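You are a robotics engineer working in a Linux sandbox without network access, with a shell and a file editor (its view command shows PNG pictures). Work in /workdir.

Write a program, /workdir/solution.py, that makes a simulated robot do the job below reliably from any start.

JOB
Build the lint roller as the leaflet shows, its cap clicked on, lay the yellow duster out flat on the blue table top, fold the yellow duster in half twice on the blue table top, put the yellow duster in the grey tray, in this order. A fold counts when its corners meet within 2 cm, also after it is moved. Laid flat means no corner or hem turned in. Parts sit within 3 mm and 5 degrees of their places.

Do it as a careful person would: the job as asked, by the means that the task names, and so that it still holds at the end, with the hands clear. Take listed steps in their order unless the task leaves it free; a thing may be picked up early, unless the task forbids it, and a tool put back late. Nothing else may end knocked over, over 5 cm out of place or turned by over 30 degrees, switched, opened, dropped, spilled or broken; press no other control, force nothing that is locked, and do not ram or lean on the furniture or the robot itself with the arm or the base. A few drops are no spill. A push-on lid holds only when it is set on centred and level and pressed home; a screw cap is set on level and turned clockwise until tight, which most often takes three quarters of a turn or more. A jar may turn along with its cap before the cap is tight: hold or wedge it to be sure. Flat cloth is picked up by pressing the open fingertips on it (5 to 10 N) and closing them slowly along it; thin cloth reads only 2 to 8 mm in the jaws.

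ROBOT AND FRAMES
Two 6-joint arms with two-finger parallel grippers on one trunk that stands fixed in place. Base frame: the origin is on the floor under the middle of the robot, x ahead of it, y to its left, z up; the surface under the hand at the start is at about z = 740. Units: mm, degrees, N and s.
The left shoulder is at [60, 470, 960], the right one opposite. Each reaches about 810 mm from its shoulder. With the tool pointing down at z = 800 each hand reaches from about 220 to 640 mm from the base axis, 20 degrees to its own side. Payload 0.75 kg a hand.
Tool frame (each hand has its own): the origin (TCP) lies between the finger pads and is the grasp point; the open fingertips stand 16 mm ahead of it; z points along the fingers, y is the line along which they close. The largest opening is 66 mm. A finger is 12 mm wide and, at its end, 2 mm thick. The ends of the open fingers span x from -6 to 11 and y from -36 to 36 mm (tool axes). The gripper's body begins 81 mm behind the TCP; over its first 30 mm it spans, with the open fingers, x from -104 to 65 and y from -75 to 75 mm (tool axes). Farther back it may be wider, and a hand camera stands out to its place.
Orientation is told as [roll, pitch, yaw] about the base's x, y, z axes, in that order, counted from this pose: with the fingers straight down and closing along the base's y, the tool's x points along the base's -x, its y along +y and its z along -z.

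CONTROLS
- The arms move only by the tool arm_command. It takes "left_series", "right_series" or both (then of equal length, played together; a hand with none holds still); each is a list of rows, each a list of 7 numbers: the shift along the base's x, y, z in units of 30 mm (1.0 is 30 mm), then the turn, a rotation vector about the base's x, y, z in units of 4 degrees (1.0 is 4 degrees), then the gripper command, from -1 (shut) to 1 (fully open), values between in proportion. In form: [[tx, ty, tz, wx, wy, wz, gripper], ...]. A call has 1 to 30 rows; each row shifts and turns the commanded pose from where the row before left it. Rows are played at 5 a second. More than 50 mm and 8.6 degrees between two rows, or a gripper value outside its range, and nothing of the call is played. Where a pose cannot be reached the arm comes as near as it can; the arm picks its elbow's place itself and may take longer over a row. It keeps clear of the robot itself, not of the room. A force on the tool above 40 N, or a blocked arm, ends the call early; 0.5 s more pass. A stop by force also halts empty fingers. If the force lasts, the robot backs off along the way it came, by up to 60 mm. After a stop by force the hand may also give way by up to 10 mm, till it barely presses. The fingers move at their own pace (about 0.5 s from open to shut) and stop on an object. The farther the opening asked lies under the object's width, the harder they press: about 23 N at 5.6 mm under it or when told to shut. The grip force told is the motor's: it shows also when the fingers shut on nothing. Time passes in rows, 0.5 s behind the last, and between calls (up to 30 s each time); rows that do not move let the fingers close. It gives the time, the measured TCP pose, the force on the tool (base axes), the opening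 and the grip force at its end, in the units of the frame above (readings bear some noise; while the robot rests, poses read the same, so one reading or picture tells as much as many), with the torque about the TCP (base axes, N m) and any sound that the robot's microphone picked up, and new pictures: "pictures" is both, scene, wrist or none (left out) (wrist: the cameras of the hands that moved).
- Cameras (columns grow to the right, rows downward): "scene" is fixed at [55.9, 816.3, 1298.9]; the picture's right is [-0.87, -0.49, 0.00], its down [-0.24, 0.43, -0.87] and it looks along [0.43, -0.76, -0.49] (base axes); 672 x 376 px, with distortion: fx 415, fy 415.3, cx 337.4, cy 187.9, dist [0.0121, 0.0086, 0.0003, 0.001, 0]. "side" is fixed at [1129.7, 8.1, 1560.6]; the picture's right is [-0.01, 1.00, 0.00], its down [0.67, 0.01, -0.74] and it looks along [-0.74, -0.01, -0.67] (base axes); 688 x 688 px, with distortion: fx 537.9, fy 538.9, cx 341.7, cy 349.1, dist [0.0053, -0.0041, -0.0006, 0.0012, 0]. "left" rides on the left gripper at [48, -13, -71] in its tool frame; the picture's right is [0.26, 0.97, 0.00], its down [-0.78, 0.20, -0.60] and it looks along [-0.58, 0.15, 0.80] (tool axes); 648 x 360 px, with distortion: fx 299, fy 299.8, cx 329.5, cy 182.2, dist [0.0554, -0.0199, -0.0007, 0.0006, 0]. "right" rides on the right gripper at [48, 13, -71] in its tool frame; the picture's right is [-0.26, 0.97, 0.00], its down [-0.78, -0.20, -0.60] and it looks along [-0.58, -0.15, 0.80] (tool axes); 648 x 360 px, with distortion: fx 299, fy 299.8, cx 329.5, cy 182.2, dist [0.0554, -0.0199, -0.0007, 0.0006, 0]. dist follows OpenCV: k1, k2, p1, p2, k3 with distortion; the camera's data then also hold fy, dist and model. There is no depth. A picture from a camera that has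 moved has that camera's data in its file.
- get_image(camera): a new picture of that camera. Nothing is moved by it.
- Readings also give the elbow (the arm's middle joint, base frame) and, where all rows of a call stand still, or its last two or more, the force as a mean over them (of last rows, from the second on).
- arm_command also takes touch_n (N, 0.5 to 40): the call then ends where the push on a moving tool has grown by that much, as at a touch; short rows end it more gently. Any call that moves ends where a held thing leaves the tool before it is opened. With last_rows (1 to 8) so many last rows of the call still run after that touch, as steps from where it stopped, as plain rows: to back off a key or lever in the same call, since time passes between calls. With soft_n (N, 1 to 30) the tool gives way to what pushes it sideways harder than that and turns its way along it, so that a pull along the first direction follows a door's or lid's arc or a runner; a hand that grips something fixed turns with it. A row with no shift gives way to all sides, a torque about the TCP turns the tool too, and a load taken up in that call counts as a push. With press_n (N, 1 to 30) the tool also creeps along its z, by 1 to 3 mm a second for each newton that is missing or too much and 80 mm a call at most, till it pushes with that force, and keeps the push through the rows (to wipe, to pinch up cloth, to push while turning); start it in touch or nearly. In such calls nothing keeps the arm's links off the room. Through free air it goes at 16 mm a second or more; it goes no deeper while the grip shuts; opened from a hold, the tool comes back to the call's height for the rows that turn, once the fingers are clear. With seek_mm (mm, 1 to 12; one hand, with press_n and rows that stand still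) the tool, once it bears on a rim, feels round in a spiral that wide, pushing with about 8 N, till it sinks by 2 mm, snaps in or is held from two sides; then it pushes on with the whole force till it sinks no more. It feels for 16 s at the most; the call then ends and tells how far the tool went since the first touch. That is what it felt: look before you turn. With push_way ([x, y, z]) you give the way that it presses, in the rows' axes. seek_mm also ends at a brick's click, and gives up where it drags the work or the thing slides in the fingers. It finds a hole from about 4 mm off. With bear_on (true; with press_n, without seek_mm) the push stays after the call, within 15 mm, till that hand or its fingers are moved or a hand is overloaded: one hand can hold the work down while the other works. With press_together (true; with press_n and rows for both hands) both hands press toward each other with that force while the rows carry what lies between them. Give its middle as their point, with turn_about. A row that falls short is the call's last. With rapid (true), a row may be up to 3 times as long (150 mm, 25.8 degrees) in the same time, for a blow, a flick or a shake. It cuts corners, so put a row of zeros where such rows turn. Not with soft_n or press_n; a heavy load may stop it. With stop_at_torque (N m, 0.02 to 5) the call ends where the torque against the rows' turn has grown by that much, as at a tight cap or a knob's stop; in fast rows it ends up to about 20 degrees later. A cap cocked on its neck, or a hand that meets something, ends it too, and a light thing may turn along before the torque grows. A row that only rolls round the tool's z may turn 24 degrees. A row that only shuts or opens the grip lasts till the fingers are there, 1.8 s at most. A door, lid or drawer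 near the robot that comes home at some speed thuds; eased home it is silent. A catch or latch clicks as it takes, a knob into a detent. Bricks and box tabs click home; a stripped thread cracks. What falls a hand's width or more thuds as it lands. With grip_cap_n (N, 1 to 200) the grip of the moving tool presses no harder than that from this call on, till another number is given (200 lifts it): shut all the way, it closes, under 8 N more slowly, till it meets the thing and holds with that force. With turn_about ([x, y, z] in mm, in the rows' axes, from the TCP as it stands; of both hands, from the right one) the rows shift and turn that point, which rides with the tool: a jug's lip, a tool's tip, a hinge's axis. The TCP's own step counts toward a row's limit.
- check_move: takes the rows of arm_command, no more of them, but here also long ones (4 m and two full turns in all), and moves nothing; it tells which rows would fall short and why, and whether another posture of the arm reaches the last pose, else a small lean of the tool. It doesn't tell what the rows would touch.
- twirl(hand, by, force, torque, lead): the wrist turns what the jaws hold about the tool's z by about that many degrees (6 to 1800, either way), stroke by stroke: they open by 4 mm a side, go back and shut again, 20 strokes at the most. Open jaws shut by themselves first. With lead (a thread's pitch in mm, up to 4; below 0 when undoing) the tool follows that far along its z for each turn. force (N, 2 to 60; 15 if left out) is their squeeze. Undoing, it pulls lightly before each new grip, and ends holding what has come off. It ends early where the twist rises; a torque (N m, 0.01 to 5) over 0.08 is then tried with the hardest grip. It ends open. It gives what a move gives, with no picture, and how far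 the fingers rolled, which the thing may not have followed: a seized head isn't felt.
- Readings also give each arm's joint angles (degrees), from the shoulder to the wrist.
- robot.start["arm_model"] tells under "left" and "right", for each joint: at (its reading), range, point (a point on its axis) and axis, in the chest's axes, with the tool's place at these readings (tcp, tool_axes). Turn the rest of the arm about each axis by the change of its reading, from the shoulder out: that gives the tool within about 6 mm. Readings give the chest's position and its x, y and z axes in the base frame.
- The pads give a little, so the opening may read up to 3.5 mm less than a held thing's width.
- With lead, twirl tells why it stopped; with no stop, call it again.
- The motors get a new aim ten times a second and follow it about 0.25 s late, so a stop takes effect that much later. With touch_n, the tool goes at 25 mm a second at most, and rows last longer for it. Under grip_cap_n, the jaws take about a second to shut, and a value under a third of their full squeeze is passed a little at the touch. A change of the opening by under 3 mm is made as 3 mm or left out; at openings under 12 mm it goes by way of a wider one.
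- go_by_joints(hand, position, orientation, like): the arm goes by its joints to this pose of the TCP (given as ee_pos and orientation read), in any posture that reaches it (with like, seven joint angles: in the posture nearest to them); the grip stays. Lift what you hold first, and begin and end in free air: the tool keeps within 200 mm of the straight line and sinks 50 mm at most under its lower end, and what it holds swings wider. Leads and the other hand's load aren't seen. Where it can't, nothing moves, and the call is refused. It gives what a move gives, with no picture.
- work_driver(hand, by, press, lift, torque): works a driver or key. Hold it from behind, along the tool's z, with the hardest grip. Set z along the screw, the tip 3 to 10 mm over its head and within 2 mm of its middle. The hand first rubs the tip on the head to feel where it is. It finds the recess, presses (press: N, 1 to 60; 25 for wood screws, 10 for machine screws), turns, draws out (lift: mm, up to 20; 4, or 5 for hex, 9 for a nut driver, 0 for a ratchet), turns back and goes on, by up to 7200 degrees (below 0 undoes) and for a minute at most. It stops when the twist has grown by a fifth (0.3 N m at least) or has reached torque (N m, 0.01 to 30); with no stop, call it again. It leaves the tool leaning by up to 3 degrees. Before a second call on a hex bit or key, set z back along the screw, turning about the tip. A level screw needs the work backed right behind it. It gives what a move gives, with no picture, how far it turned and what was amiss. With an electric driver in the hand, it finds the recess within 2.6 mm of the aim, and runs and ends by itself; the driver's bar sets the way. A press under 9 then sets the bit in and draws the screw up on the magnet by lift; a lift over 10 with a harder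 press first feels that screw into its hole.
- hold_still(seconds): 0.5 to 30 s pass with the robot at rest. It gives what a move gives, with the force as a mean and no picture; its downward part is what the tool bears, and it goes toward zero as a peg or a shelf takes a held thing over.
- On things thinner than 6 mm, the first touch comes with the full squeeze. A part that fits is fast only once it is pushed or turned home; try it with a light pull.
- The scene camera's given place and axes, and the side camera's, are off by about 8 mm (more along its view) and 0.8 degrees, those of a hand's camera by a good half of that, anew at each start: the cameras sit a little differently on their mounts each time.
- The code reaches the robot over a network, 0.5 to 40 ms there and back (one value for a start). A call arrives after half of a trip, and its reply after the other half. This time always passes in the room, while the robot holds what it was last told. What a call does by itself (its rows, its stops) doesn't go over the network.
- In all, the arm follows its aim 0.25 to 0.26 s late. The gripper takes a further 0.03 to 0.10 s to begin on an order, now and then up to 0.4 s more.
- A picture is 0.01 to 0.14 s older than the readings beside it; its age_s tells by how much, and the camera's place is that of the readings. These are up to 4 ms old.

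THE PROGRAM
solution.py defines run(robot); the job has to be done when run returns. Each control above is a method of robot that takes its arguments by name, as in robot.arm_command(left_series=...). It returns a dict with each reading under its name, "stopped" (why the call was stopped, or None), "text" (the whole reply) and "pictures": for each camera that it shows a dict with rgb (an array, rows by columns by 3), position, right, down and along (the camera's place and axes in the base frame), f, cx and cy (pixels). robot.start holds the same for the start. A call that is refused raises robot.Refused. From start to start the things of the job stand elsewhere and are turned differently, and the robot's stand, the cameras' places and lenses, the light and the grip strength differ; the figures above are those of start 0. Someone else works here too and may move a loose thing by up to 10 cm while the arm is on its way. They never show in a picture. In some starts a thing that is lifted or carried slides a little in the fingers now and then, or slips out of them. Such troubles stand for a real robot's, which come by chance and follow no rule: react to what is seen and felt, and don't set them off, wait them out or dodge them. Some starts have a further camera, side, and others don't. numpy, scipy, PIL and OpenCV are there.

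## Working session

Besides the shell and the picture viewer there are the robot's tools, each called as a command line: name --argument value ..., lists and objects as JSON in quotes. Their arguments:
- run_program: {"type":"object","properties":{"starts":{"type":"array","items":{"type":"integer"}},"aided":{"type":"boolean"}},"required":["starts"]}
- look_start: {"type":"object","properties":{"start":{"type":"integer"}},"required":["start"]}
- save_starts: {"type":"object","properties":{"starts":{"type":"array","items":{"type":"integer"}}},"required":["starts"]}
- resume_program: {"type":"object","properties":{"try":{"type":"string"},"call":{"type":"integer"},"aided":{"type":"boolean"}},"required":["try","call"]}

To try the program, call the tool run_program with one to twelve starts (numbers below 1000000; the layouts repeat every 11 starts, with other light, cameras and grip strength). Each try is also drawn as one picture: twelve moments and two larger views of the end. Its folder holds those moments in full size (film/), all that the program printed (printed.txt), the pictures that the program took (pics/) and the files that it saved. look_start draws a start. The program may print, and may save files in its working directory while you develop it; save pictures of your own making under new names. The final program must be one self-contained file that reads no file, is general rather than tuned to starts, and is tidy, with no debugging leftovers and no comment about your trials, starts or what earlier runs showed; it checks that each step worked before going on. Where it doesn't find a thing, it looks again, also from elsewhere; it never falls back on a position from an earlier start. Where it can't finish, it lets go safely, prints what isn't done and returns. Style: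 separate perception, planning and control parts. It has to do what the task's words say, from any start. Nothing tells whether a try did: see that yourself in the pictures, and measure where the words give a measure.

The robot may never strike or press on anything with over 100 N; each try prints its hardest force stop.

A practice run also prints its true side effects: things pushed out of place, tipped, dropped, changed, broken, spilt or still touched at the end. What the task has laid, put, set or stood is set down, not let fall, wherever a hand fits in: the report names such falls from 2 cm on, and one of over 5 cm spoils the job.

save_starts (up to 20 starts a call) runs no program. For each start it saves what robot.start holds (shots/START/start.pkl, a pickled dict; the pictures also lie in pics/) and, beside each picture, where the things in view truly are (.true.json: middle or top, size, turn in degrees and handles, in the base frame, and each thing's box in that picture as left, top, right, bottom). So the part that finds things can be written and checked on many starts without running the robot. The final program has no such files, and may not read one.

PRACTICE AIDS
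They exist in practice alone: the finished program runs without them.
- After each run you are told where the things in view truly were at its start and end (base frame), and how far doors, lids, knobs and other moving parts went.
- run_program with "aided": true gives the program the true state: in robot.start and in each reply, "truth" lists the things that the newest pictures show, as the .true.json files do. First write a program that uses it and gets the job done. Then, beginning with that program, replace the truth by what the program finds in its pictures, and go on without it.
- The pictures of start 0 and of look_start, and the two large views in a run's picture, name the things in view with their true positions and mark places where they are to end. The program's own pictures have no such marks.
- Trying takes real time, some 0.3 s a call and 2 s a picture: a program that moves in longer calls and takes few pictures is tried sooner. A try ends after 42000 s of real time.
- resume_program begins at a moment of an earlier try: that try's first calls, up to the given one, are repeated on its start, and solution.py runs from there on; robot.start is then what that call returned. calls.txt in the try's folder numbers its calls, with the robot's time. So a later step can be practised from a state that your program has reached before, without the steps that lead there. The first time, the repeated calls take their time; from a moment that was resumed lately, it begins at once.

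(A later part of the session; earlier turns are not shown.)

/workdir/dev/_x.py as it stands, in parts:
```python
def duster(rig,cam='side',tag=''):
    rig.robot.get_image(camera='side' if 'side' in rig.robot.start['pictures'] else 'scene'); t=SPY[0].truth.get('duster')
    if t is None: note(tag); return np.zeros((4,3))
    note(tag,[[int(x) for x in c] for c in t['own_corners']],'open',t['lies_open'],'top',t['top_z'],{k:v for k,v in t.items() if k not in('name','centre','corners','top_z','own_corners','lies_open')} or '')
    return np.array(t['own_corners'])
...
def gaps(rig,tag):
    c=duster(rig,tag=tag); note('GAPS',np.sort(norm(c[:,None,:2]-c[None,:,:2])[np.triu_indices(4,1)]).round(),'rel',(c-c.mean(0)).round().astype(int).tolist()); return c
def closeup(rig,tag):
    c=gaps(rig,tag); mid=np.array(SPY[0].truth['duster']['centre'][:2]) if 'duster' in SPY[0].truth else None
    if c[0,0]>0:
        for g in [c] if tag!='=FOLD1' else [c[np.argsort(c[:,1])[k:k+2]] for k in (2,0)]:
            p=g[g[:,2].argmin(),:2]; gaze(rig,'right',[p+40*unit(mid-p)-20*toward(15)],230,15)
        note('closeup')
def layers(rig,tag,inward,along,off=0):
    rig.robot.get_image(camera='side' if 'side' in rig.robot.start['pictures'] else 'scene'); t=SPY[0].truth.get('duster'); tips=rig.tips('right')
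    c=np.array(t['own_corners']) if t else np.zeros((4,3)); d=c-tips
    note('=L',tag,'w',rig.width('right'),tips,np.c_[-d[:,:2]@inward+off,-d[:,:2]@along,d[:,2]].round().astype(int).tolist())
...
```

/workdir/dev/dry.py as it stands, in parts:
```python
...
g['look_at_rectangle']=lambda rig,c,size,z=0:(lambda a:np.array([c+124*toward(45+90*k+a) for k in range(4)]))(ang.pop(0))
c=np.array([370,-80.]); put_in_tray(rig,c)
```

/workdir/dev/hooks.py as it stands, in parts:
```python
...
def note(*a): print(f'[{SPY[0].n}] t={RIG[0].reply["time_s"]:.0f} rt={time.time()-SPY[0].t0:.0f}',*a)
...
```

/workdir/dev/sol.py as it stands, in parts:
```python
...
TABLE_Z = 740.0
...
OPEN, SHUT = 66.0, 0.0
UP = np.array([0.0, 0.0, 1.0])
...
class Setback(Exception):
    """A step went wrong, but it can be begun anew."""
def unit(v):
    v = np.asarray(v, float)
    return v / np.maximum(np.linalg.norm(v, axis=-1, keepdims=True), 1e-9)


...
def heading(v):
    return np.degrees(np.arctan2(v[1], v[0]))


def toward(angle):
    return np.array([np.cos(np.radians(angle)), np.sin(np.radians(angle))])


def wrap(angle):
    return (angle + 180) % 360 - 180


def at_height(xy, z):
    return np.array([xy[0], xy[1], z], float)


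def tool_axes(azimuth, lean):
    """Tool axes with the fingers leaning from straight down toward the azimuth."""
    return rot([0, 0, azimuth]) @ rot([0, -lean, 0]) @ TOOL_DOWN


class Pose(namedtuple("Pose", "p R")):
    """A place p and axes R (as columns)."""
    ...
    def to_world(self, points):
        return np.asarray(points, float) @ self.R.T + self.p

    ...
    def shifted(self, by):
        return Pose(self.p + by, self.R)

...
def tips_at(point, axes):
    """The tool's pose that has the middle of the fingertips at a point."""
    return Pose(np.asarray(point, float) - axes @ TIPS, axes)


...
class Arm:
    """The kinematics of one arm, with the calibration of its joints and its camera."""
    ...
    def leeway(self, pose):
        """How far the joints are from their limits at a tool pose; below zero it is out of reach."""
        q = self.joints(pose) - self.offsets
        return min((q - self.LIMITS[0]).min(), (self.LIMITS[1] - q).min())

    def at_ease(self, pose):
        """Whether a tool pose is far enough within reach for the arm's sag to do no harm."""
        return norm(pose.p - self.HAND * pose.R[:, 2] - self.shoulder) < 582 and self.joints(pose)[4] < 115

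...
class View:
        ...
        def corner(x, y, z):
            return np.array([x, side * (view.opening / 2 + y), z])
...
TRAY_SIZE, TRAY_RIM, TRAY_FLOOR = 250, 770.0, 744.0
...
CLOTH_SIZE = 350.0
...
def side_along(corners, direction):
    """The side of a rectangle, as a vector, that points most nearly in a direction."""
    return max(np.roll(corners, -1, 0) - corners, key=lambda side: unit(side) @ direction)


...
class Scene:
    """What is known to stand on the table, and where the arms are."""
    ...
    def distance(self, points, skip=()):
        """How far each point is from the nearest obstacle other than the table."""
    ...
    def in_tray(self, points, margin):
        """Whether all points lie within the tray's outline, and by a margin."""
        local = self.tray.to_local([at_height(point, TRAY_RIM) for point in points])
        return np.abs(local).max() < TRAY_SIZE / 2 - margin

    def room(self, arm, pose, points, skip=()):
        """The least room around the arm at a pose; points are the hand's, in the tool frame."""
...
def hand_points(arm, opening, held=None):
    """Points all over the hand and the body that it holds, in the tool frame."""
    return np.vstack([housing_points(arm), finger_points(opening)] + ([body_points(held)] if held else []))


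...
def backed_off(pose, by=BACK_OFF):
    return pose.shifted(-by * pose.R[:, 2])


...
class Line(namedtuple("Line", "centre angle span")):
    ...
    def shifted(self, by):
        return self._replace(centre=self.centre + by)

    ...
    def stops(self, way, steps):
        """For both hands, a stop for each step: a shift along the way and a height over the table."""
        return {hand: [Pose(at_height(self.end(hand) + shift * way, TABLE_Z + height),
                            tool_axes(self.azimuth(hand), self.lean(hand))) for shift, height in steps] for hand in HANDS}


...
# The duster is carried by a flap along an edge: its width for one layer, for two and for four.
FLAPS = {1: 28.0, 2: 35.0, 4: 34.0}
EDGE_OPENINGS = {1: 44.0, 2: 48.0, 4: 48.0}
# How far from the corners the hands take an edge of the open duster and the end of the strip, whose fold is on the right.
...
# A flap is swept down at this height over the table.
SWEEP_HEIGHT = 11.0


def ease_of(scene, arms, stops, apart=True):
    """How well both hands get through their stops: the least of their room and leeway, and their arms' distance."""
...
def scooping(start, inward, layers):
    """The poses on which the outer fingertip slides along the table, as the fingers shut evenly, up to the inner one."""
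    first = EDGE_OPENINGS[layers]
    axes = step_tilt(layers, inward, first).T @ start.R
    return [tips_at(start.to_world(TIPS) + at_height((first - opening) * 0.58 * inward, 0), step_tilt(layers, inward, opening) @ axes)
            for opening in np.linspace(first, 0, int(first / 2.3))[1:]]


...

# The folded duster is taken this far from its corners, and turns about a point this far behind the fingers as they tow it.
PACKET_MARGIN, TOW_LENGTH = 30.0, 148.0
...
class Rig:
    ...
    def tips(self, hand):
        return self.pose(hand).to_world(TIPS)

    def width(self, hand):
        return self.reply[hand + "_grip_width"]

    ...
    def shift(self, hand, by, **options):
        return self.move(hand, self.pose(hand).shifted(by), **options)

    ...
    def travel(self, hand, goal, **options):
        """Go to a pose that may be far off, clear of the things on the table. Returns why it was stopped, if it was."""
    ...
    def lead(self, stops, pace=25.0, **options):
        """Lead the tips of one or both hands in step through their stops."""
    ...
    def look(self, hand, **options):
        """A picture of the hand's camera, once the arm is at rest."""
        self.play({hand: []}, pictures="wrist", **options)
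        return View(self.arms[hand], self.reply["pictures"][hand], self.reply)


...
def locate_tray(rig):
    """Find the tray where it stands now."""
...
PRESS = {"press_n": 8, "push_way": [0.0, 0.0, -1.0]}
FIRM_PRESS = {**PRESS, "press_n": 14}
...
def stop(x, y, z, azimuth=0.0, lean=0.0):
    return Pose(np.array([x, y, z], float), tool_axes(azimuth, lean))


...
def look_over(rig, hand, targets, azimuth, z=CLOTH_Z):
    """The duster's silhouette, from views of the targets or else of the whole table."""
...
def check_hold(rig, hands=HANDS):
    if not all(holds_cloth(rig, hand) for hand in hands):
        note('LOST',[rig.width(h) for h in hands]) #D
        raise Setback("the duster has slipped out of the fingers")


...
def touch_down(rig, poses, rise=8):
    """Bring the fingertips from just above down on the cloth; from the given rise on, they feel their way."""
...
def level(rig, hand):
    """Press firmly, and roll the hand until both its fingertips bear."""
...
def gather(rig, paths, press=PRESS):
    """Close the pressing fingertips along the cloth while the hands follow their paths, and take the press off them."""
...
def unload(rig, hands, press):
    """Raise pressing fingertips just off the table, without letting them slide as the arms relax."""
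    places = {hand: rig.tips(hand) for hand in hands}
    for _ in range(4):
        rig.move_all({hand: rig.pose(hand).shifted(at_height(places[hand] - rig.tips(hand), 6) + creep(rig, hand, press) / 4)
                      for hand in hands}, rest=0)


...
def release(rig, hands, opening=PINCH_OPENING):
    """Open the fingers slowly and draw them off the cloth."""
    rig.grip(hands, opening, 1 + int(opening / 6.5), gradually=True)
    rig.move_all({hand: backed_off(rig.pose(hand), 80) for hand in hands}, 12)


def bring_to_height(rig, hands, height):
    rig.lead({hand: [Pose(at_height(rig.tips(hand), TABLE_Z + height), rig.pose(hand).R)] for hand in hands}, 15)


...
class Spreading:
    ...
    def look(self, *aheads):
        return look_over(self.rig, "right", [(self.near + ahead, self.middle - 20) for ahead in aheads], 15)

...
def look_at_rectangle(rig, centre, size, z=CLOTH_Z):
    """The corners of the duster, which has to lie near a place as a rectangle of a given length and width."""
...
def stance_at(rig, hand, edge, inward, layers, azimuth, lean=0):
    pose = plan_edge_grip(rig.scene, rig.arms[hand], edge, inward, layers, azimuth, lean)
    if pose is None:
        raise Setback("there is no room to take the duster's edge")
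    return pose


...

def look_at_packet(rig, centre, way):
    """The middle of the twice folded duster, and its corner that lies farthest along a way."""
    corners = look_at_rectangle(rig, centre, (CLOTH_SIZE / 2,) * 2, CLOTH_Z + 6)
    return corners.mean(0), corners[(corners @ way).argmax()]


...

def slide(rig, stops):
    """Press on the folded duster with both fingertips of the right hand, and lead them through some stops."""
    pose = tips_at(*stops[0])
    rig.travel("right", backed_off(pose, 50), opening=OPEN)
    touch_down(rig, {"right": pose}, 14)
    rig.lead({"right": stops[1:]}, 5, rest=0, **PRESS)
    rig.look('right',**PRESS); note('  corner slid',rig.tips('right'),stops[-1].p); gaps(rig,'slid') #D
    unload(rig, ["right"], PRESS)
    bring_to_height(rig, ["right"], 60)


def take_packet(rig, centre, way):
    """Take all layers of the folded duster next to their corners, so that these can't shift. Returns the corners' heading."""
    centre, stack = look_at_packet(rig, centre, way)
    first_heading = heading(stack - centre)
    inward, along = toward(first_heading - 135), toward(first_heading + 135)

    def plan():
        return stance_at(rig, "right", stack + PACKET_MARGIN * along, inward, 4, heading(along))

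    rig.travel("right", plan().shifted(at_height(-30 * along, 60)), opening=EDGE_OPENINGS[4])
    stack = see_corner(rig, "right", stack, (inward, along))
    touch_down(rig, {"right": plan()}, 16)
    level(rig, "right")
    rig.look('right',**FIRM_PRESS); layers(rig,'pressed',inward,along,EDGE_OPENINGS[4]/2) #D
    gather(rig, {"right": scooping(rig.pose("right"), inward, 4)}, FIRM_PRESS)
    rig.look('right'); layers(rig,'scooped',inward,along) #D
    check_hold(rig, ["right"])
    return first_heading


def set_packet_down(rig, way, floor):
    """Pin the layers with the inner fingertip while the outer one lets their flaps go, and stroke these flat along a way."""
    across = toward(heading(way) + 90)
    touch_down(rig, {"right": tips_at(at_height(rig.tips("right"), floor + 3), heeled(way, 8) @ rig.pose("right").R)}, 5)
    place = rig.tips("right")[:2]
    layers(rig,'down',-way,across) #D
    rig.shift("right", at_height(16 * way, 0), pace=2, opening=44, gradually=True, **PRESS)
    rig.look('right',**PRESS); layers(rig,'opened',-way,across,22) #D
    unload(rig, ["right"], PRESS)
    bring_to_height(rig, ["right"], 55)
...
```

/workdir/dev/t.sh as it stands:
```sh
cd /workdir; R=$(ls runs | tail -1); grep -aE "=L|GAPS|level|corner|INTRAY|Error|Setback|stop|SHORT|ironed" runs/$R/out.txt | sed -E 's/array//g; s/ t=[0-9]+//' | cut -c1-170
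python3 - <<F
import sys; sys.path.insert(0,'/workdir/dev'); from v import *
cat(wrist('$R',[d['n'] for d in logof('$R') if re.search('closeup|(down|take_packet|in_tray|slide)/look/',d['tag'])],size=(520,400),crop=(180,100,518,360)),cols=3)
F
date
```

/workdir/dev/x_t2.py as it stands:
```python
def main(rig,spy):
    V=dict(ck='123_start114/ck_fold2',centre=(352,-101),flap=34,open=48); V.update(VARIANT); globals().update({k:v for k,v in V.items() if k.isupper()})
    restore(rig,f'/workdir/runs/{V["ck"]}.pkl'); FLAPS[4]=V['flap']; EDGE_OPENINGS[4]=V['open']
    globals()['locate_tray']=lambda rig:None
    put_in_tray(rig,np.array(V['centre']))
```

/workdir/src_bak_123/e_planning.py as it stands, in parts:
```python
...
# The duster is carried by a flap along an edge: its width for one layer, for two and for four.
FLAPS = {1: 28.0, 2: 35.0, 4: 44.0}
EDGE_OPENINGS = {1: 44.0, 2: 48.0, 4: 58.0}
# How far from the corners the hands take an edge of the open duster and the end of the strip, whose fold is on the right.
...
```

```bash
cd /workdir; cut -c1-260 runs/130_start114/out.txt | head -30; cat dev/x_t5.py; grep -ah "RECT (175" runs/11[5-9]*/out.txt runs/12*/out.txt | cut -c1-110 | head -40
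```

```text
[887] t=1244 rt=6 RECT (175.0, 175.0) sides [189.2 181.4 181.4 185. ] faults [22.6 16.3] [[487, -407, 752], [460, -415, 745], [458, -414, 747], [468, -426, 745]] open 0.27 top 766.0 
[887] t=1244 rt=6 GAPS [ 2. 14. 16. 27. 28. 30.]
[887] t=1244 rt=6   corner [ 478.  -423.9] [ 531. -475.]
[895] t=1258 rt=59   corner slid [ 462.8 -398.5  749.6] [ 460.3 -404.3  749. ]
[896] t=1258 rt=60 slid [[510, -447, 755], [509, -448, 745], [506, -451, 756], [504, -458, 750]] open 0.22 top 781.0 
[896] t=1258 rt=60 GAPS [ 1.  4.  6.  7. 11. 13.] rel [[3, 4, 4], [2, 3, -6], [-1, 0, 4], [-3, -7, -2]]
[902] t=1262 rt=82 =END [[510, -448, 754], [509, -448, 745], [505, -451, 756], [502, -458, 750]] open 0.23 top 780.0 
[902] t=1262 rt=82 GAPS [ 1.  5.  6.  8. 12. 13.] rel [[4, 3, 3], [2, 3, -6], [-2, 0, 5], [-4, -7, -1]]
[904] t=1266 rt=85 closeup
def main(rig,spy):
    V=dict(ck='123_start114/ck_fold2',n=882); V.update(VARIANT); globals().update({k:v for k,v in V.items() if k.isupper()})
    restore(rig,f'/workdir/runs/{V["ck"]}.pkl'); spy.n=V['n']
    square_up(rig,toward(-45)); closeup(rig,'=END')
[1011] t=1349 rt=1048 RECT (175.0, 175.0) sides [174.1 168.8 177.5 175.2] faults [3.5 3. ] [[432, -14, 751], [
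[1029] t=1374 rt=1148 RECT (175.0, 175.0) sides [174.6 171.7 171.7 176.2] faults [2.7 2.5] [[310, -115, 752], 
[1057] t=1416 rt=1330 RECT (175.0, 175.0) sides [171.7 170.6 172.6 184.2] faults [3.4 2.8] [[300, -393, 758], 
[1002] t=1334 rt=6 RECT (175.0, 175.0) sides [173.5 169.2 177.3 174.8] faults [3.3 2.7] [[432, -14, 751], [430
[1073] t=1428 rt=438 RECT (175.0, 175.0) sides [175.7 142.8 155.1 181.7] faults [18.4 16.1] [[485, -404, 756],
[1002] t=1334 rt=6 RECT (175.0, 175.0) sides [173.9 168.  177.6 175. ] faults [2.6 2.6] [[432, -14, 751], [430
[1075] t=1426 rt=418 RECT (175.0, 175.0) sides [175.5 176.  173.7 176. ] faults [2.8 2.1] [[492, -587, 756], [
[1002] t=1334 rt=7 RECT (175.0, 175.0) sides [173.6 169.1 177.3 174.8] faults [3.3 2.8] [[432, -14, 751], [430
[1019] t=1359 rt=79 RECT (175.0, 175.0) sides [170.8 174.9 176.  173.7] faults [1.9 1.9] [[445, -292, 752], [4
[1079] t=1440 rt=405 RECT (175.0, 175.0) sides [173.2 178.9 176.5 176.9] faults [5.1 2.4] [[477, -584, 756], [
[855] t=1188 rt=3769 RECT (175.0, 175.0) sides [174.6 180.9 185.3 178.5] faults [10.4  8.3] [[480, 16, 742], [
[871] t=1210 rt=3842 RECT (175.0, 175.0) sides [184.6 185.1 181.6 177.1] faults [12.6  9.2] [[504, -138, 743],
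[933] t=1292 rt=4264 RECT (175.0, 175.0) sides [190.9 197.6 203.9 220.7] faults [22.6 31.2] [[528, -391, 751],
[1048] t=1424 rt=4120 RECT (175.0, 175.0) sides [174.9 171.2 179.8 177.9] faults [7.6 5.8] [[462, 7, 749], [45
[1065] t=1448 rt=4185 RECT (175.0, 175.0) sides [175.5 177.7 177.9 176.4] faults [9.4 3.7] [[497, -192, 750], 
[1125] t=1527 rt=4572 RECT (175.0, 175.0) sides [179.1 183.2 175.9 177.6] faults [7.1 5.7] [[526, -474, 755], 
[1385] t=2017 rt=6628 RECT (175.0, 175.0) sides [176.3 168.5 176.8 177.3] faults [6.6 4.3] [[423, 2, 744], [42
[1403] t=2042 rt=6711 RECT (175.0, 175.0) sides [172.6 178.9 177.1 176.7] faults [6.6 4.4] [[450, -283, 744], 
[1462] t=2120 rt=7032 RECT (175.0, 175.0) sides [180.  181.5 177.2 178.6] faults [7.5 5.6] [[487, -568, 750], 
[966] t=1358 rt=4219 RECT (175.0, 175.0) sides [172.6 169.9 179.3 180.4] faults [7. 3.] [[469, 4, 747], [459, 
[982] t=1381 rt=4300 RECT (175.0, 175.0) sides [172.7 179.5 178.7 175.2] faults [7.4 2.7] [[450, -247, 747], [
[1042] t=1460 rt=4692 RECT (175.0, 175.0) sides [194.3 201.5 232.6 226. ] faults [27.3 34.3] [[478, -526, 754]
[1259] t=1877 rt=5661 RECT (175.0, 175.0) sides [174.2 170.6 175.8 177.8] faults [5.7 2.5] [[501, 5, 743], [49
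[1275] t=1900 rt=5717 RECT (175.0, 175.0) sides [174.3 174.4 177.4 175. ] faults [2.5 1.8] [[448, -244, 743], 
[1335] t=1982 rt=6068 RECT (175.0, 175.0) sides [176.1 177.6 176.1 178.1] faults [3.1 2.2] [[484, -520, 745], 
[916] t=1259 rt=3836 RECT (175.0, 175.0) sides [174.6 168.  179.3 178.1] faults [7.1 4.3] [[494, -4, 749], [48
[932] t=1282 rt=3973 RECT (175.0, 175.0) sides [175.1 172.2 179.4 178.5] faults [7.4 5.4] [[524, 14, 750], [51
[977] t=1343 rt=4429 RECT (175.0, 175.0) sides [163.  189.7 180.6 166.7] faults [7.4 6. ] [[501, -324, 754], [
[985] t=1350 rt=4437 RECT (175.0, 175.0) sides [163.4 193.4 180.5 167.9] faults [6.  3.9] [[501, -324, 754], [
[1042] t=1425 rt=4850 RECT (175.0, 175.0) sides [156.1 252.4 160.7 273.3] faults [86.7 40.8] [[498, -49, 753],
[1015] t=1427 rt=4510 RECT (175.0, 175.0) sides [178.3 179.7 178.  178.3] faults [10.3  6.4] [[503, 9, 744], [
[1031] t=1447 rt=4569 RECT (175.0, 175.0) sides [177.5 180.2 176.9 178.9] faults [8.6 5.8] [[473, 8, 744], [46
[1078] t=1505 rt=4909 RECT (175.0, 175.0) sides [175.2 199.1 176.  166.8] faults [25.5 18.8] [[451, -301, 752]
[815] t=1150 rt=3369 RECT (175.0, 175.0) sides [178.2 179.2 180.8 182.1] faults [31.7  9.2] [[458, -9, 750], [
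[832] t=1173 rt=3464 RECT (175.0, 175.0) sides [183.2 178.  178.  180.7] faults [7.9 5.5] [[468, 61, 750], [46
[876] t=1230 rt=3855 RECT (175.0, 175.0) sides [168.4 187.1 179.5 154.1] faults [24.3 17.2] [[427, -270, 767],
[988] t=1348 rt=4249 RECT (175.0, 175.0) sides [177.  171.2 180.1 173.8] faults [16.   3.4] [[446, -8, 757], [
[1006] t=1375 rt=4328 RECT (175.0, 175.0) sides [177.6 172.6 179.3 177.9] faults [6.1 3.8] [[472, -90, 757], [
[1052] t=1437 rt=4760 RECT (175.0, 175.0) sides [171.1 196.3 175.9 163.9] faults [8.  6.4] [[462, -433, 762], 
[1060] t=1444 rt=4768 RECT (175.0, 175.0) sides [172.3 197.9 177.8 167.3] faults [10.1  7. ] [[462, -433, 762]
```

```bash
cd /workdir; cat src/d_cloth.py; cat build.py; cat dev/x_all.py
```

```text
# ======================================================================================
# Perception: the duster
# ======================================================================================

CLOTH_SIZE = 350.0
CLOTH_Z = TABLE_Z + 1.5
CLOTH_AREA = (150, -660), (790, 440)
# Red lines divide the duster into six strips each way.
LINE_SPACING = CLOTH_SIZE / 6


class Silhouette:
    """Where the views show the duster over the table; what any of them shows bare is left out."""

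    def __init__(self, views, low, high, pitch, z=CLOTH_Z):
        grid = level_grid(low, high, z, pitch)
        self.low, self.pitch = grid[0, 0, :2], pitch
        cloth, bare = np.zeros((2, *grid.shape[:2]), np.float32)
        for view in views:
            pixels, yellow = view.project(grid), view.colours["yellow"]
            cloth = np.maximum(cloth, view.sample(yellow * view.free, pixels))
            bare = np.maximum(bare, view.sample((1 - yellow) * view.free * np.maximum(
                view.colours["table"], view.colours["lit"]), pixels))
        mask = cv2.morphologyEx(((cloth > 0.5) & (bare < 0.5)).astype(np.uint8), cv2.MORPH_OPEN, np.ones((2, 2)))
        contours = cv2.findContours(mask, cv2.RETR_EXTERNAL, cv2.CHAIN_APPROX_NONE)[0]
        contour = max(contours, key=cv2.contourArea, default=np.zeros((1, 1, 2), np.int32))
        self.mask = cv2.drawContours(np.zeros_like(mask), [contour], 0, 1, -1)
        self.depth = pitch * (cv2.distanceTransform(self.mask, cv2.DIST_L2, 5) - 0.5)
        self.area = pitch ** 2 * cv2.contourArea(contour)
        columns, rows = contour[:, 0].T
        self.rim = grid[rows, columns, :2]
        # Where the rim has no bare table next to it, the duster may go on out of sight.
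        size = 2 * int(np.ceil(5 / pitch)) + 1
        self.sure = cv2.dilate(bare, np.ones((size, size), np.uint8))[rows, columns] > 0.5
        self.views,self.grid=views,grid #D

    def inside(self, points):
        """How far the points lie within the rim."""
        cells = ((points - self.low) / self.pitch).astype(np.float32).reshape(len(points), -1, 2)
        return cv2.remap(self.depth, cells[..., 1], cells[..., 0], cv2.INTER_LINEAR).reshape(points.shape[:-1])

    def centre(self):
        return self.low + self.pitch * np.argwhere(self.mask).mean(0)

    def tip(self, way):
        """The point of the rim that lies farthest along a direction."""
        return self.rim[(self.rim @ way).argmax()]

    def corners(self):
        """The corners, counterclockwise, of the four straight lines that fit the rim best."""
        corners = cv2.boxPoints(cv2.minAreaRect(self.rim.astype(np.float32))).astype(float)
        corners = corners[np.argsort([heading(corner - corners.mean(0)) for corner in corners])]
        for reach in (25, 10, 5):
            lines = []
            for a, b in zip(corners, np.roll(corners, -1, 0)):
                share = (self.rim - a) @ (b - a) / norm(b - a) ** 2
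                points = self.rim[self.sure & (distance_to_segment(self.rim, a, b) < reach) & (np.abs(share - 0.5) < 0.46)]
                points = points if len(points) > 10 else np.array([a, b])
                dx, dy, x, y = cv2.fitLine(points.astype(np.float32), cv2.DIST_HUBER, 1.0, 0.01, 0.01).ravel()
                lines.append([dy, -dx, dx * y - dy * x])
            meets = np.cross(np.roll(lines, 1, 0), lines)
            if np.abs(meets[:, 2]).min() < 0.5:
                break
            corners = meets[:, :2] / meets[:, 2:]
        return corners


def sides_of(corners):
    return norm(np.roll(corners, -1, 0) - corners)


def rim_faults(silhouette, corners):
    """How far the worst corner is cut off, and how far the rim strays from the sides between the corners."""
    rim = silhouette.rim[silhouette.sure]
    stray = np.min([distance_to_segment(rim, a, b) for a, b in zip(corners, np.roll(corners, -1, 0))], 0)
    return max(norm(rim - corner).min() for corner in corners), np.percentile(stray, 99)


def side_along(corners, direction):
    """The side of a rectangle, as a vector, that points most nearly in a direction."""
    return max(np.roll(corners, -1, 0) - corners, key=lambda side: unit(side) @ direction)


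def cloth_pixels(view, place, azimuth, alongs, acrosses, z):
    """The pixels of a grid on the cloth round a place: rows along the azimuth, columns across it."""
    points = place + alongs[:, None, None] * toward(azimuth) + acrosses[:, None] * toward(azimuth + 90)
    return view.project(np.insert(points, 2, z, 2))


def find_edge(view, place, azimuth, z):
    """How far from a place, along the azimuth, the duster begins; None if that doesn't show."""
    alongs = np.arange(-45, 20, 0.5)
    pixels = cloth_pixels(view, place, azimuth, alongs, np.arange(-12.0, 13), z)
    yellow = view.colours["yellow"] * np.maximum(view.free, view.colours["lit"])
    steps = view.sample(yellow - (1 - yellow) * np.maximum(view.free, view.colours["table"]), pixels).mean(1)
    edge = np.cumsum(steps).argmin()
    return alongs[edge] if steps[:edge].sum() < -5 and steps[edge:].sum() > 10 else None


def find_corner(view, guess, ways, z=CLOTH_Z + 2):
    """The duster's corner near a guessed place, from which its sides run two given ways; None if it doesn't show."""
    def fit(start):
        edges = [find_edge(view, start + 12 * a + 16 * b, heading(a), z) for a, b in (ways, ways[::-1])]
        return None if None in edges else start + sum((12 + edge) * way for edge, way in zip(edges, ways))

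    for shift in sorted(product((0, 22, -22), repeat=2), key=norm):
        corner = fit(guess + np.array(shift) @ ways)
        if corner is not None:
            better = fit(corner)
            return corner if better is None else better
    return None


def find_line(view, place, way, alongs, z=CLOTH_Z):
    """At which of some distances from a place a red line crosses a given way on the duster; None if none shows."""
    redness = np.log((view.smooth[..., 0] + 8) / (view.smooth[..., 1] + 8))
    pixels = [np.hstack([cloth_pixels(view, place, heading(way), alongs + side + more, np.arange(-24.0, 25, 1 + more // 50), z)
                         for more in (0, LINE_SPACING)]) for side in (0, -5, 5)]
    here, *beside = (view.sample(redness, p) for p in pixels)
    weight = np.min([view.sample(view.colours["yellow"] * view.free, p) for p in pixels], 0)
    ridge = (here - 0.25 * np.min(beside, 0) - 0.75 * np.max(beside, 0)) * weight
    strength = np.convolve(ridge.sum(1) / np.maximum(weight.sum(1), 10), np.ones(5) / 5, "same")
    LAST[0]=round(strength.max(),3) #D
    return alongs[strength.argmax()] if strength.max() > 0.02 else None
import glob,sys
src=''.join(open(f).read() for f in sorted(glob.glob('/workdir/src/[a-z]_*.py')))
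open('/workdir/dev/sol.py','w').write(src)
if len(sys.argv)>1:
    if sys.argv[1]=='final': src=''.join(l for l in src.splitlines(True) if not l.rstrip().endswith('#D'))
    extra='' if sys.argv[1]=='final' else open('/workdir/dev/hooks.py').read()+(open(sys.argv[1]).read() if sys.argv[1]!='dev' else '')
    open('/workdir/solution.py','w').write(src+extra)
def main(rig,spy):
    try:
        for done in do_job(rig): note('DONE',done)
    except Failure: traceback.print_exc(limit=-2,file=sys.stdout)
    clear_hands(rig)
```

```bash
cd /workdir; cp -r src src_bak_130; cat dev/ed.py; python3 - <<'F'
import sys; sys.path.insert(0,'dev'); from ed import *
s=open('src/j_folding.py').read()
a=s.index('def look_at_packet'); b=s.index('# ======================================================================================\n# The job as a whole')
new='''def slide(rig, stops):
    """Press on the folded duster with both fingertips of the right hand, and lead them through some stops."""
    pose = tips_at(*stops[0])
    rig.travel("right", backed_off(pose, 50), opening=OPEN)
    touch_down(rig, {"right": pose}, 14)
    rig.lead({"right": stops[1:]}, 5, rest=0, **PRESS)
    rig.look('right',**PRESS); note('  corner slid',rig.tips('right'),stops[-1].p); gaps(rig,'slid') #D
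    unload(rig, ["right"], PRESS)
    bring_to_height(rig, ["right"], 60)


def look_at_packet(rig, centre, floor=TABLE_Z):
    """The corners of the twice folded duster."""
    return look_at_rectangle(rig, centre, (CLOTH_SIZE / 2,) * 2, floor + 7)


def turn_packet(rig, centre, goal, way):
    """Slide the folded duster to a place, and turn it so that its last fold, which faces the robot, faces a given way."""
    corners = look_at_packet(rig, centre)
    centre, turn = corners.mean(0), wrap(heading(way) - heading(side_along(corners, toward(180))))
    slide(rig, [stop(*centre + share * (goal - centre), TABLE_Z + 5, 20 + (share - 0.5) * turn) for share in np.linspace(0, 1, 5)])


def take_packet(rig, centre, way):
    """Take the folded duster by its last fold, which faces a given way and holds all its layers."""
    for _ in range(4):
        corners = look_at_packet(rig, centre)
        inward = unit(side_along(corners, -way))
        pose = stance_at(rig, "right", corners[np.argsort(corners @ inward)[:2]].mean(0), inward, 4, heading(inward) - 90)
        rig.travel("right", pose.shifted(50 * UP), opening=EDGE_OPENINGS[4])
        touch_down(rig, {"right": pose}, 16)
        level(rig, "right")
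        rig.look('right',**FIRM_PRESS) #D
        gather(rig, {"right": scooping(rig.pose("right"), inward, 4)}, FIRM_PRESS)
        rig.look('right'); gaps(rig,f'scooped {rig.width("right")}') #D
        # A thin grip holds only the outer layer, and would draw it off the others.
        if 5.5 < rig.width("right") < 20:
            return
        release(rig, ["right"])
    raise Setback("the folded duster can't be picked up")


def square_up(rig, way):
    """Slide the folded duster, corners first, along a way into the tray's corner, whose walls push its layers even."""
    middle = rig.scene.tray.p[:2]
    corners = look_at_packet(rig, middle, TRAY_FLOOR)
    note('INTRAY',(corners-middle).round().tolist()); gaps(rig,'=IN') #D
    if not rig.scene.in_tray(corners, 0):
        raise Setback("the duster doesn't lie within the tray")
    slide(rig, squaring(corners, middle, way))
    cloth = look_over(rig, "right", [middle + [ahead, 30] for ahead in (-70, 40)], 15, TRAY_FLOOR + 12)
    note('  corner area',cloth.area/175**2,np.abs(cloth.rim-middle).max(0)); closeup(rig,'=END') #D
    if not rig.scene.in_tray(cloth.rim, -15):
        raise Setback("the duster doesn't lie within the tray")


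def put_in_tray(rig, centre):
    """Draw the folded duster in over the tray's wall; the less it is bent on its way, the less its layers shift."""
    locate_tray(rig)
    middle, (ahead, left) = rig.scene.tray.p[:2], rig.scene.tray.R[:2, :2].T
    turn_packet(rig, centre, middle + 275 * left, -left)
    take_packet(rig, middle + 275 * left, -left)
    first, last = rig.tips("right")[:2], middle - (CLOTH_SIZE / 4 - FLAPS[4] + 12) * left
    rig.lead({"right": [stop(*place, TABLE_Z + height, heading(ahead)) for place, height in (
        (first - 12 * left, 25), (first - 40 * left, 49), (last + 110 * left, 46), (last + 60 * left, 37), (last, 20))]}, 10)
    check_hold(rig, ["right"])
    gaps(rig,'in') #D
    release(rig, ["right"])
    square_up(rig, unit(left - ahead))


'''
open('src/j_folding.py','w').write(s[:a]+new+s[b:])
s=open('src/e_planning.py').read()
a=s.index('# The folded duster is taken this far from its corners')
new='''def squaring(corners, middle, way):
    """The stops on which a hand slides the folded duster along a way until it is a little cramped in the tray's corner."""
    heel, after, _, before = np.roll(corners, -(corners @ way).argmin(), 0)
    diagonal = unit(unit(after - heel) + unit(before - heel))
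    goal = middle + (TRAY_SIZE - CLOTH_SIZE + 2 * CRAMP) / 2 ** 0.5 * way
    return [Pose(at_height(place + 148 * along, TRAY_FLOOR + 5), tool_axes(heading(-along), 0))
            for place, along in ((heel, diagonal), (goal, way))]
'''
s=s[:a]+new
s=s.replace('4: 34.0}','4: 44.0}').replace('2: 48.0, 4: 48.0}','2: 48.0, 4: 58.0}').replace('SWEEP_HEIGHT = 11.0\n','SWEEP_HEIGHT = 11.0\n# In the tray, the folded duster is slid as if its edges could pass the outside of the walls by this much.\nCRAMP = 8.0\n')
open('src/e_planning.py','w').write(s)
F
sed -i 's/flap=34,open=48/flap=44,open=58/' dev/x_t2.py
./lay.sh "dict()" dev/x_t2.py
sed -i "s/^c=np.array(\[370,-80.\]); put_in_tray(rig,c)/class Sil: area=30000; rim=np.array([rig.scene.tray.p[:2]])\ng['look_over']=lambda *a:Sil\nc=np.array([370,-80.]); put_in_tray(rig,c)/" dev/dry.py; python3 dev/dry.py | tail -32
python3 - <<'F'
g={'__name__':'x'}; exec(open('/workdir/dev/sol.py').read(),g); globals().update({k:v for k,v in g.items() if not k.startswith('__')})
arm=Arm('right')
for hx,hy in [(490,225),(540,275),(540,225),(490,275),(440,275),(440,225),(490,125),(490,175)]:
  for dx in (0,-30):
    m=np.array([hx-100+dx,hy-615.]); cs=np.array([m+[0,-12]+124*toward(45+90*k) for k in range(4)])
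    sc=Scene()
    print(m,[(s.p.round().tolist(),arm.at_ease(tips_at(*s)),round(arm.leeway(tips_at(*s))),round(sc.room(arm,tips_at(*s),hand_points(arm,OPEN))),round(sc.distance(tips_at(*s).to_world(hand_points(arm,OPEN))).min())) for s in squaring(cs,m,toward(135))])
F
```

```text
def sub(f,a,b,n=1):
    f='/workdir/src/'+f+'.py'*(f[-3:]!='.py'); s=open(f).read(); assert s.count(a)>=1,(f,a); open(f,'w').write(s.replace(a,b,n))
def cut(f,a,b,new=''):
    f='/workdir/src/'+f+'.py'*(f[-3:]!='.py'); s=open(f).read(); i=s.index(a); j=len(s) if b is None else s.index(b,i); open(f,'w').write(s[:i]+new+s[j:])
built
grip 0 [ 436. -189.  756.] 2 58.0 8
level 1 [ 434. -191.  756.] 2 58.0 14
[1034] t=1392 rt=0 level right 1.9:0
gather 24 [ 429. -161.  756.] 10 8 14
grip 0 [ 429. -161.  756.] 10 8 
[1034] t=1392 rt=0   gathered [8] [array([ 429.3, -160.6,  756. ])]
move_all 1 [ 431. -159.  762.] 10 8 
move_all 1 [ 431. -159.  768.] 10 8 
move_all 1 [ 431. -159.  774.] 10 8 
move_all 1 [ 431. -159.  780.] 10 8 
scooped 8
lead 31 [ 438. -446.  760.] 0 8 
in
grip 0 [ 438. -446.  760.] 0 44.0 
move_all 7 [ 438. -446.  840.] 0 44.0 
[1034] t=1392 rt=0 INTRAY [[88.0, 88.0], [-88.0, 88.0], [-88.0, -88.0], [88.0, -88.0]]
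=IN
travel 8 [ 421. -373.  799.] 0 66.0 
move_all 3 [ 419. -374.  779.] 0 66.0 
move_all 2 [ 419. -374.  767.] 0 66.0 
move_all 1 [ 419. -374.  763.] 0 66.0 
grip 0 [ 419. -374.  763.] 0 66.0 8
lead 14 [ 375. -327.  749.] 0 66.0 8
[1034] t=1392 rt=0   corner slid [ 375.3 -327.3  749. ] [ 375.3 -327.3  749. ]
slid
move_all 1 [ 376. -327.  755.] 0 66.0 
move_all 1 [ 376. -327.  761.] 0 66.0 
move_all 1 [ 376. -327.  767.] 0 66.0 
move_all 1 [ 376. -327.  773.] 0 66.0 
lead 2 [ 376. -327.  800.] 0 66.0 
[1034] t=1392 rt=0   corner area 0.9795918367346939 [0. 0.]
=END
[ 390. -390.] [([373.0, -385.0, 749.0], np.True_, 17, 29, 122), ([327.0, -327.0, 749.0], np.True_, 15, 29, 77)]
[ 360. -390.] [([343.0, -385.0, 749.0], np.True_, 14, 29, 92), ([297.0, -327.0, 749.0], np.True_, 12, 29, 47)]
[ 440. -340.] [([423.0, -335.0, 749.0], np.True_, 25, 29, 172), ([377.0, -277.0, 749.0], np.True_, 23, 29, 127)]
[ 410. -340.] [([393.0, -335.0, 749.0], np.True_, 21, 29, 142), ([347.0, -277.0, 749.0], np.True_, 20, 29, 97)]
[ 440. -390.] [([423.0, -385.0, 749.0], np.True_, 23, 29, 172), ([377.0, -327.0, 749.0], np.True_, 20, 29, 127)]
[ 410. -390.] [([393.0, -385.0, 749.0], np.True_, 20, 29, 142), ([347.0, -327.0, 749.0], np.True_, 17, 29, 97)]
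[ 390. -340.] [([373.0, -335.0, 749.0], np.True_, 19, 29, 122), ([327.0, -277.0, 749.0], np.True_, 18, 29, 77)]
[ 360. -340.] [([343.0, -335.0, 749.0], np.True_, 16, 29, 92), ([297.0, -277.0, 749.0], np.True_, 15, 29, 47)]
[ 340. -340.] [([323.0, -335.0, 749.0], np.True_, 14, 29, 72), ([277.0, -277.0, 749.0], np.True_, 13, 27, 27)]
[ 310. -340.] [([293.0, -335.0, 749.0], np.True_, 11, 29, 42), ([247.0, -277.0, 749.0], np.True_, 11, 8, 8)]
[ 340. -390.] [([323.0, -385.0, 749.0], np.True_, 12, 29, 72), ([277.0, -327.0, 749.0], np.True_, 10, 27, 27)]
[ 310. -390.] [([293.0, -385.0, 749.0], np.True_, 9, 29, 42), ([247.0, -327.0, 749.0], np.True_, 8, 8, 8)]
[ 390. -490.] [([373.0, -485.0, 749.0], np.True_, 16, 29, 122), ([327.0, -427.0, 749.0], np.True_, 12, 29, 77)]
[ 360. -490.] [([343.0, -485.0, 749.0], np.True_, 13, 29, 92), ([297.0, -427.0, 749.0], np.True_, 8, 29, 47)]
[ 390. -440.] [([373.0, -435.0, 749.0], np.True_, 16, 29, 122), ([327.0, -377.0, 749.0], np.True_, 13, 29, 77)]
[ 360. -440.] [([343.0, -435.0, 749.0], np.True_, 13, 29, 92), ([297.0, -377.0, 749.0], np.True_, 10, 29, 47)]
```

resume_program --try "123_start114" --call 801 --aided true

```text
start 114: the program ran to its end; ended at 1329 s after 150 calls; force stops 0; side effects: none; picture: runs/131_start114/film.png
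truly, at the start (base frame, mm): roller drum middle [251.0, 101.0, 784.0], turned -35.0 degrees; bearing ring middle [523.0, 111.0, 746.0], turned -113.0 degrees; fresh lint roll middle [421.0, 366.0, 790.0], turned -69.0 degrees; roller cover middle [262.0, 370.0, 802.0], turned 33.0 degrees; roller end cap middle [434.0, 210.0, 749.0], turned 3.0 degrees; yellow duster middle [494.0, -39.0, 763.0], its own corners [[543.0, 60.0, 745.0], [477.0, -35.0, 741.0], [392.0, -90.0, 742.0], [566.0, -65.0, 742.0]], 18% lying open; blue table top top [560.0, 5.0, 740.0], turned -90.0 degrees; tray top [390.0, -340.0, 744.0], turned -90.0 degrees; lint roller handle middle [490.0, 275.0, 849.0], turned -90.0 degrees; leaflet middle [713.0, 274.0, 873.0], turned -107.0 degrees; grey tray middle [390.0, -340.0, 755.0], turned -90.0 degrees
truly, at the end (base frame, mm): roller cover middle [490.0, 273.0, 903.0], turned 132.0 degrees; yellow duster middle [354.0, -301.0, 750.0], its own corners [[270.0, -224.0, 755.0], [276.0, -221.0, 753.0], [278.0, -224.0, 753.0], [284.0, -220.0, 753.0]], 25% lying open; blue table top top [560.0, 5.0, 740.0], turned -90.0 degrees; tray top [390.0, -340.0, 744.0], turned -90.0 degrees; grey tray middle [390.0, -340.0, 755.0], turned -90.0 degrees; lint roller handle middle [490.0, 275.0, 849.0], turned -91.0 degrees
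```

```bash
cd /workdir; sh dev/t.sh
```

```text
[806] rt=5 GAPS [ 4.  9. 10. 12. 13. 15.]
[813] rt=48   corner slid [398.  -60.3 744.2] [394. -63. 745.]
[814] rt=49 GAPS [ 4.  9. 10. 12. 13. 15.] rel [[-8, -1, 5], [0, -4, -2], [4, -2, -1], [4, 8, -3]]
[824] rt=67 GAPS [ 4.  9. 10. 11. 13. 15.]
[834] rt=96 level right 3.1:-50 2.8:27 3.1:-28 2.8:11
[843] rt=149 GAPS [ 4.  8. 11. 12. 14. 17.] rel [[-8, -3, 6], [0, -4, -2], [4, -2, -1], [4, 9, -3]]
[850] rt=174 GAPS [ 4.  9. 10. 12. 12. 18.]
[861] rt=203 level right 3.4:-53 2.7:30 3.0:-16 2.9:-8
[870] rt=257 GAPS [ 4.  9. 10. 12. 13. 18.] rel [[-8, -6, 6], [1, -3, -2], [4, -1, -1], [2, 9, -3]]
[877] rt=275 GAPS [ 4.  9. 10. 12. 13. 17.]
[886] rt=295 level right 3.6:-53 3.0:-13
[895] rt=351 GAPS [ 4.  9.  9. 11. 13. 18.] rel [[-7, -7, 6], [1, -2, -2], [4, 0, -1], [2, 9, -3]]
[902] rt=370 GAPS [ 4.  9. 10. 12. 13. 18.]
[911] rt=394 level right 2.8:-18 2.5:61 2.8:-6
  [913] main/put_in_tray/take_packet/gather/play stop: stopped in row 13 (right hand): the held thing left the tool; the commanded pose is now the measured one | sound: N
[920] rt=430 GAPS [ 4.  9. 11. 11. 14. 19.] rel [[-8, -8, 5], [2, -2, -2], [4, 0, -1], [2, 9, -3]]
[923] rt=470 GAPS [ 3.  8. 10. 15. 16. 22.] rel [[-11, -8, 6], [2, 0, -2], [4, -2, -1], [4, 8, -2]]
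[930] rt=489 GAPS [ 2.  9. 10. 16. 17. 23.]
[930] rt=489 INTRAY [[-85.0, -103.0], [90.0, -88.0], [90.0, 85.0], [-100.0, 81.0]]
[931] rt=490 GAPS [ 2.  9. 10. 16. 17. 23.] rel [[-12, -7, 6], [2, 0, -2], [4, -1, -1], [4, 9, -3]]
[938] rt=531   corner slid [ 339.5 -275.   749.4] [ 331.3 -275.3  749. ]
[939] rt=532 GAPS [ 4.  7.  8.  8.  9. 15.] rel [[-7, -2, 2], [-1, 2, 0], [1, -2, 0], [8, 2, 0]]
[948] rt=549   corner area 0.9491591836734694 [122. 128.]
[949] rt=550 GAPS [ 4.  7.  7.  8.  8. 15.] rel [[-7, -2, 2], [-1, 1, 0], [1, -2, 0], [7, 2, 0]]
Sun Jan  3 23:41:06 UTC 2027
```

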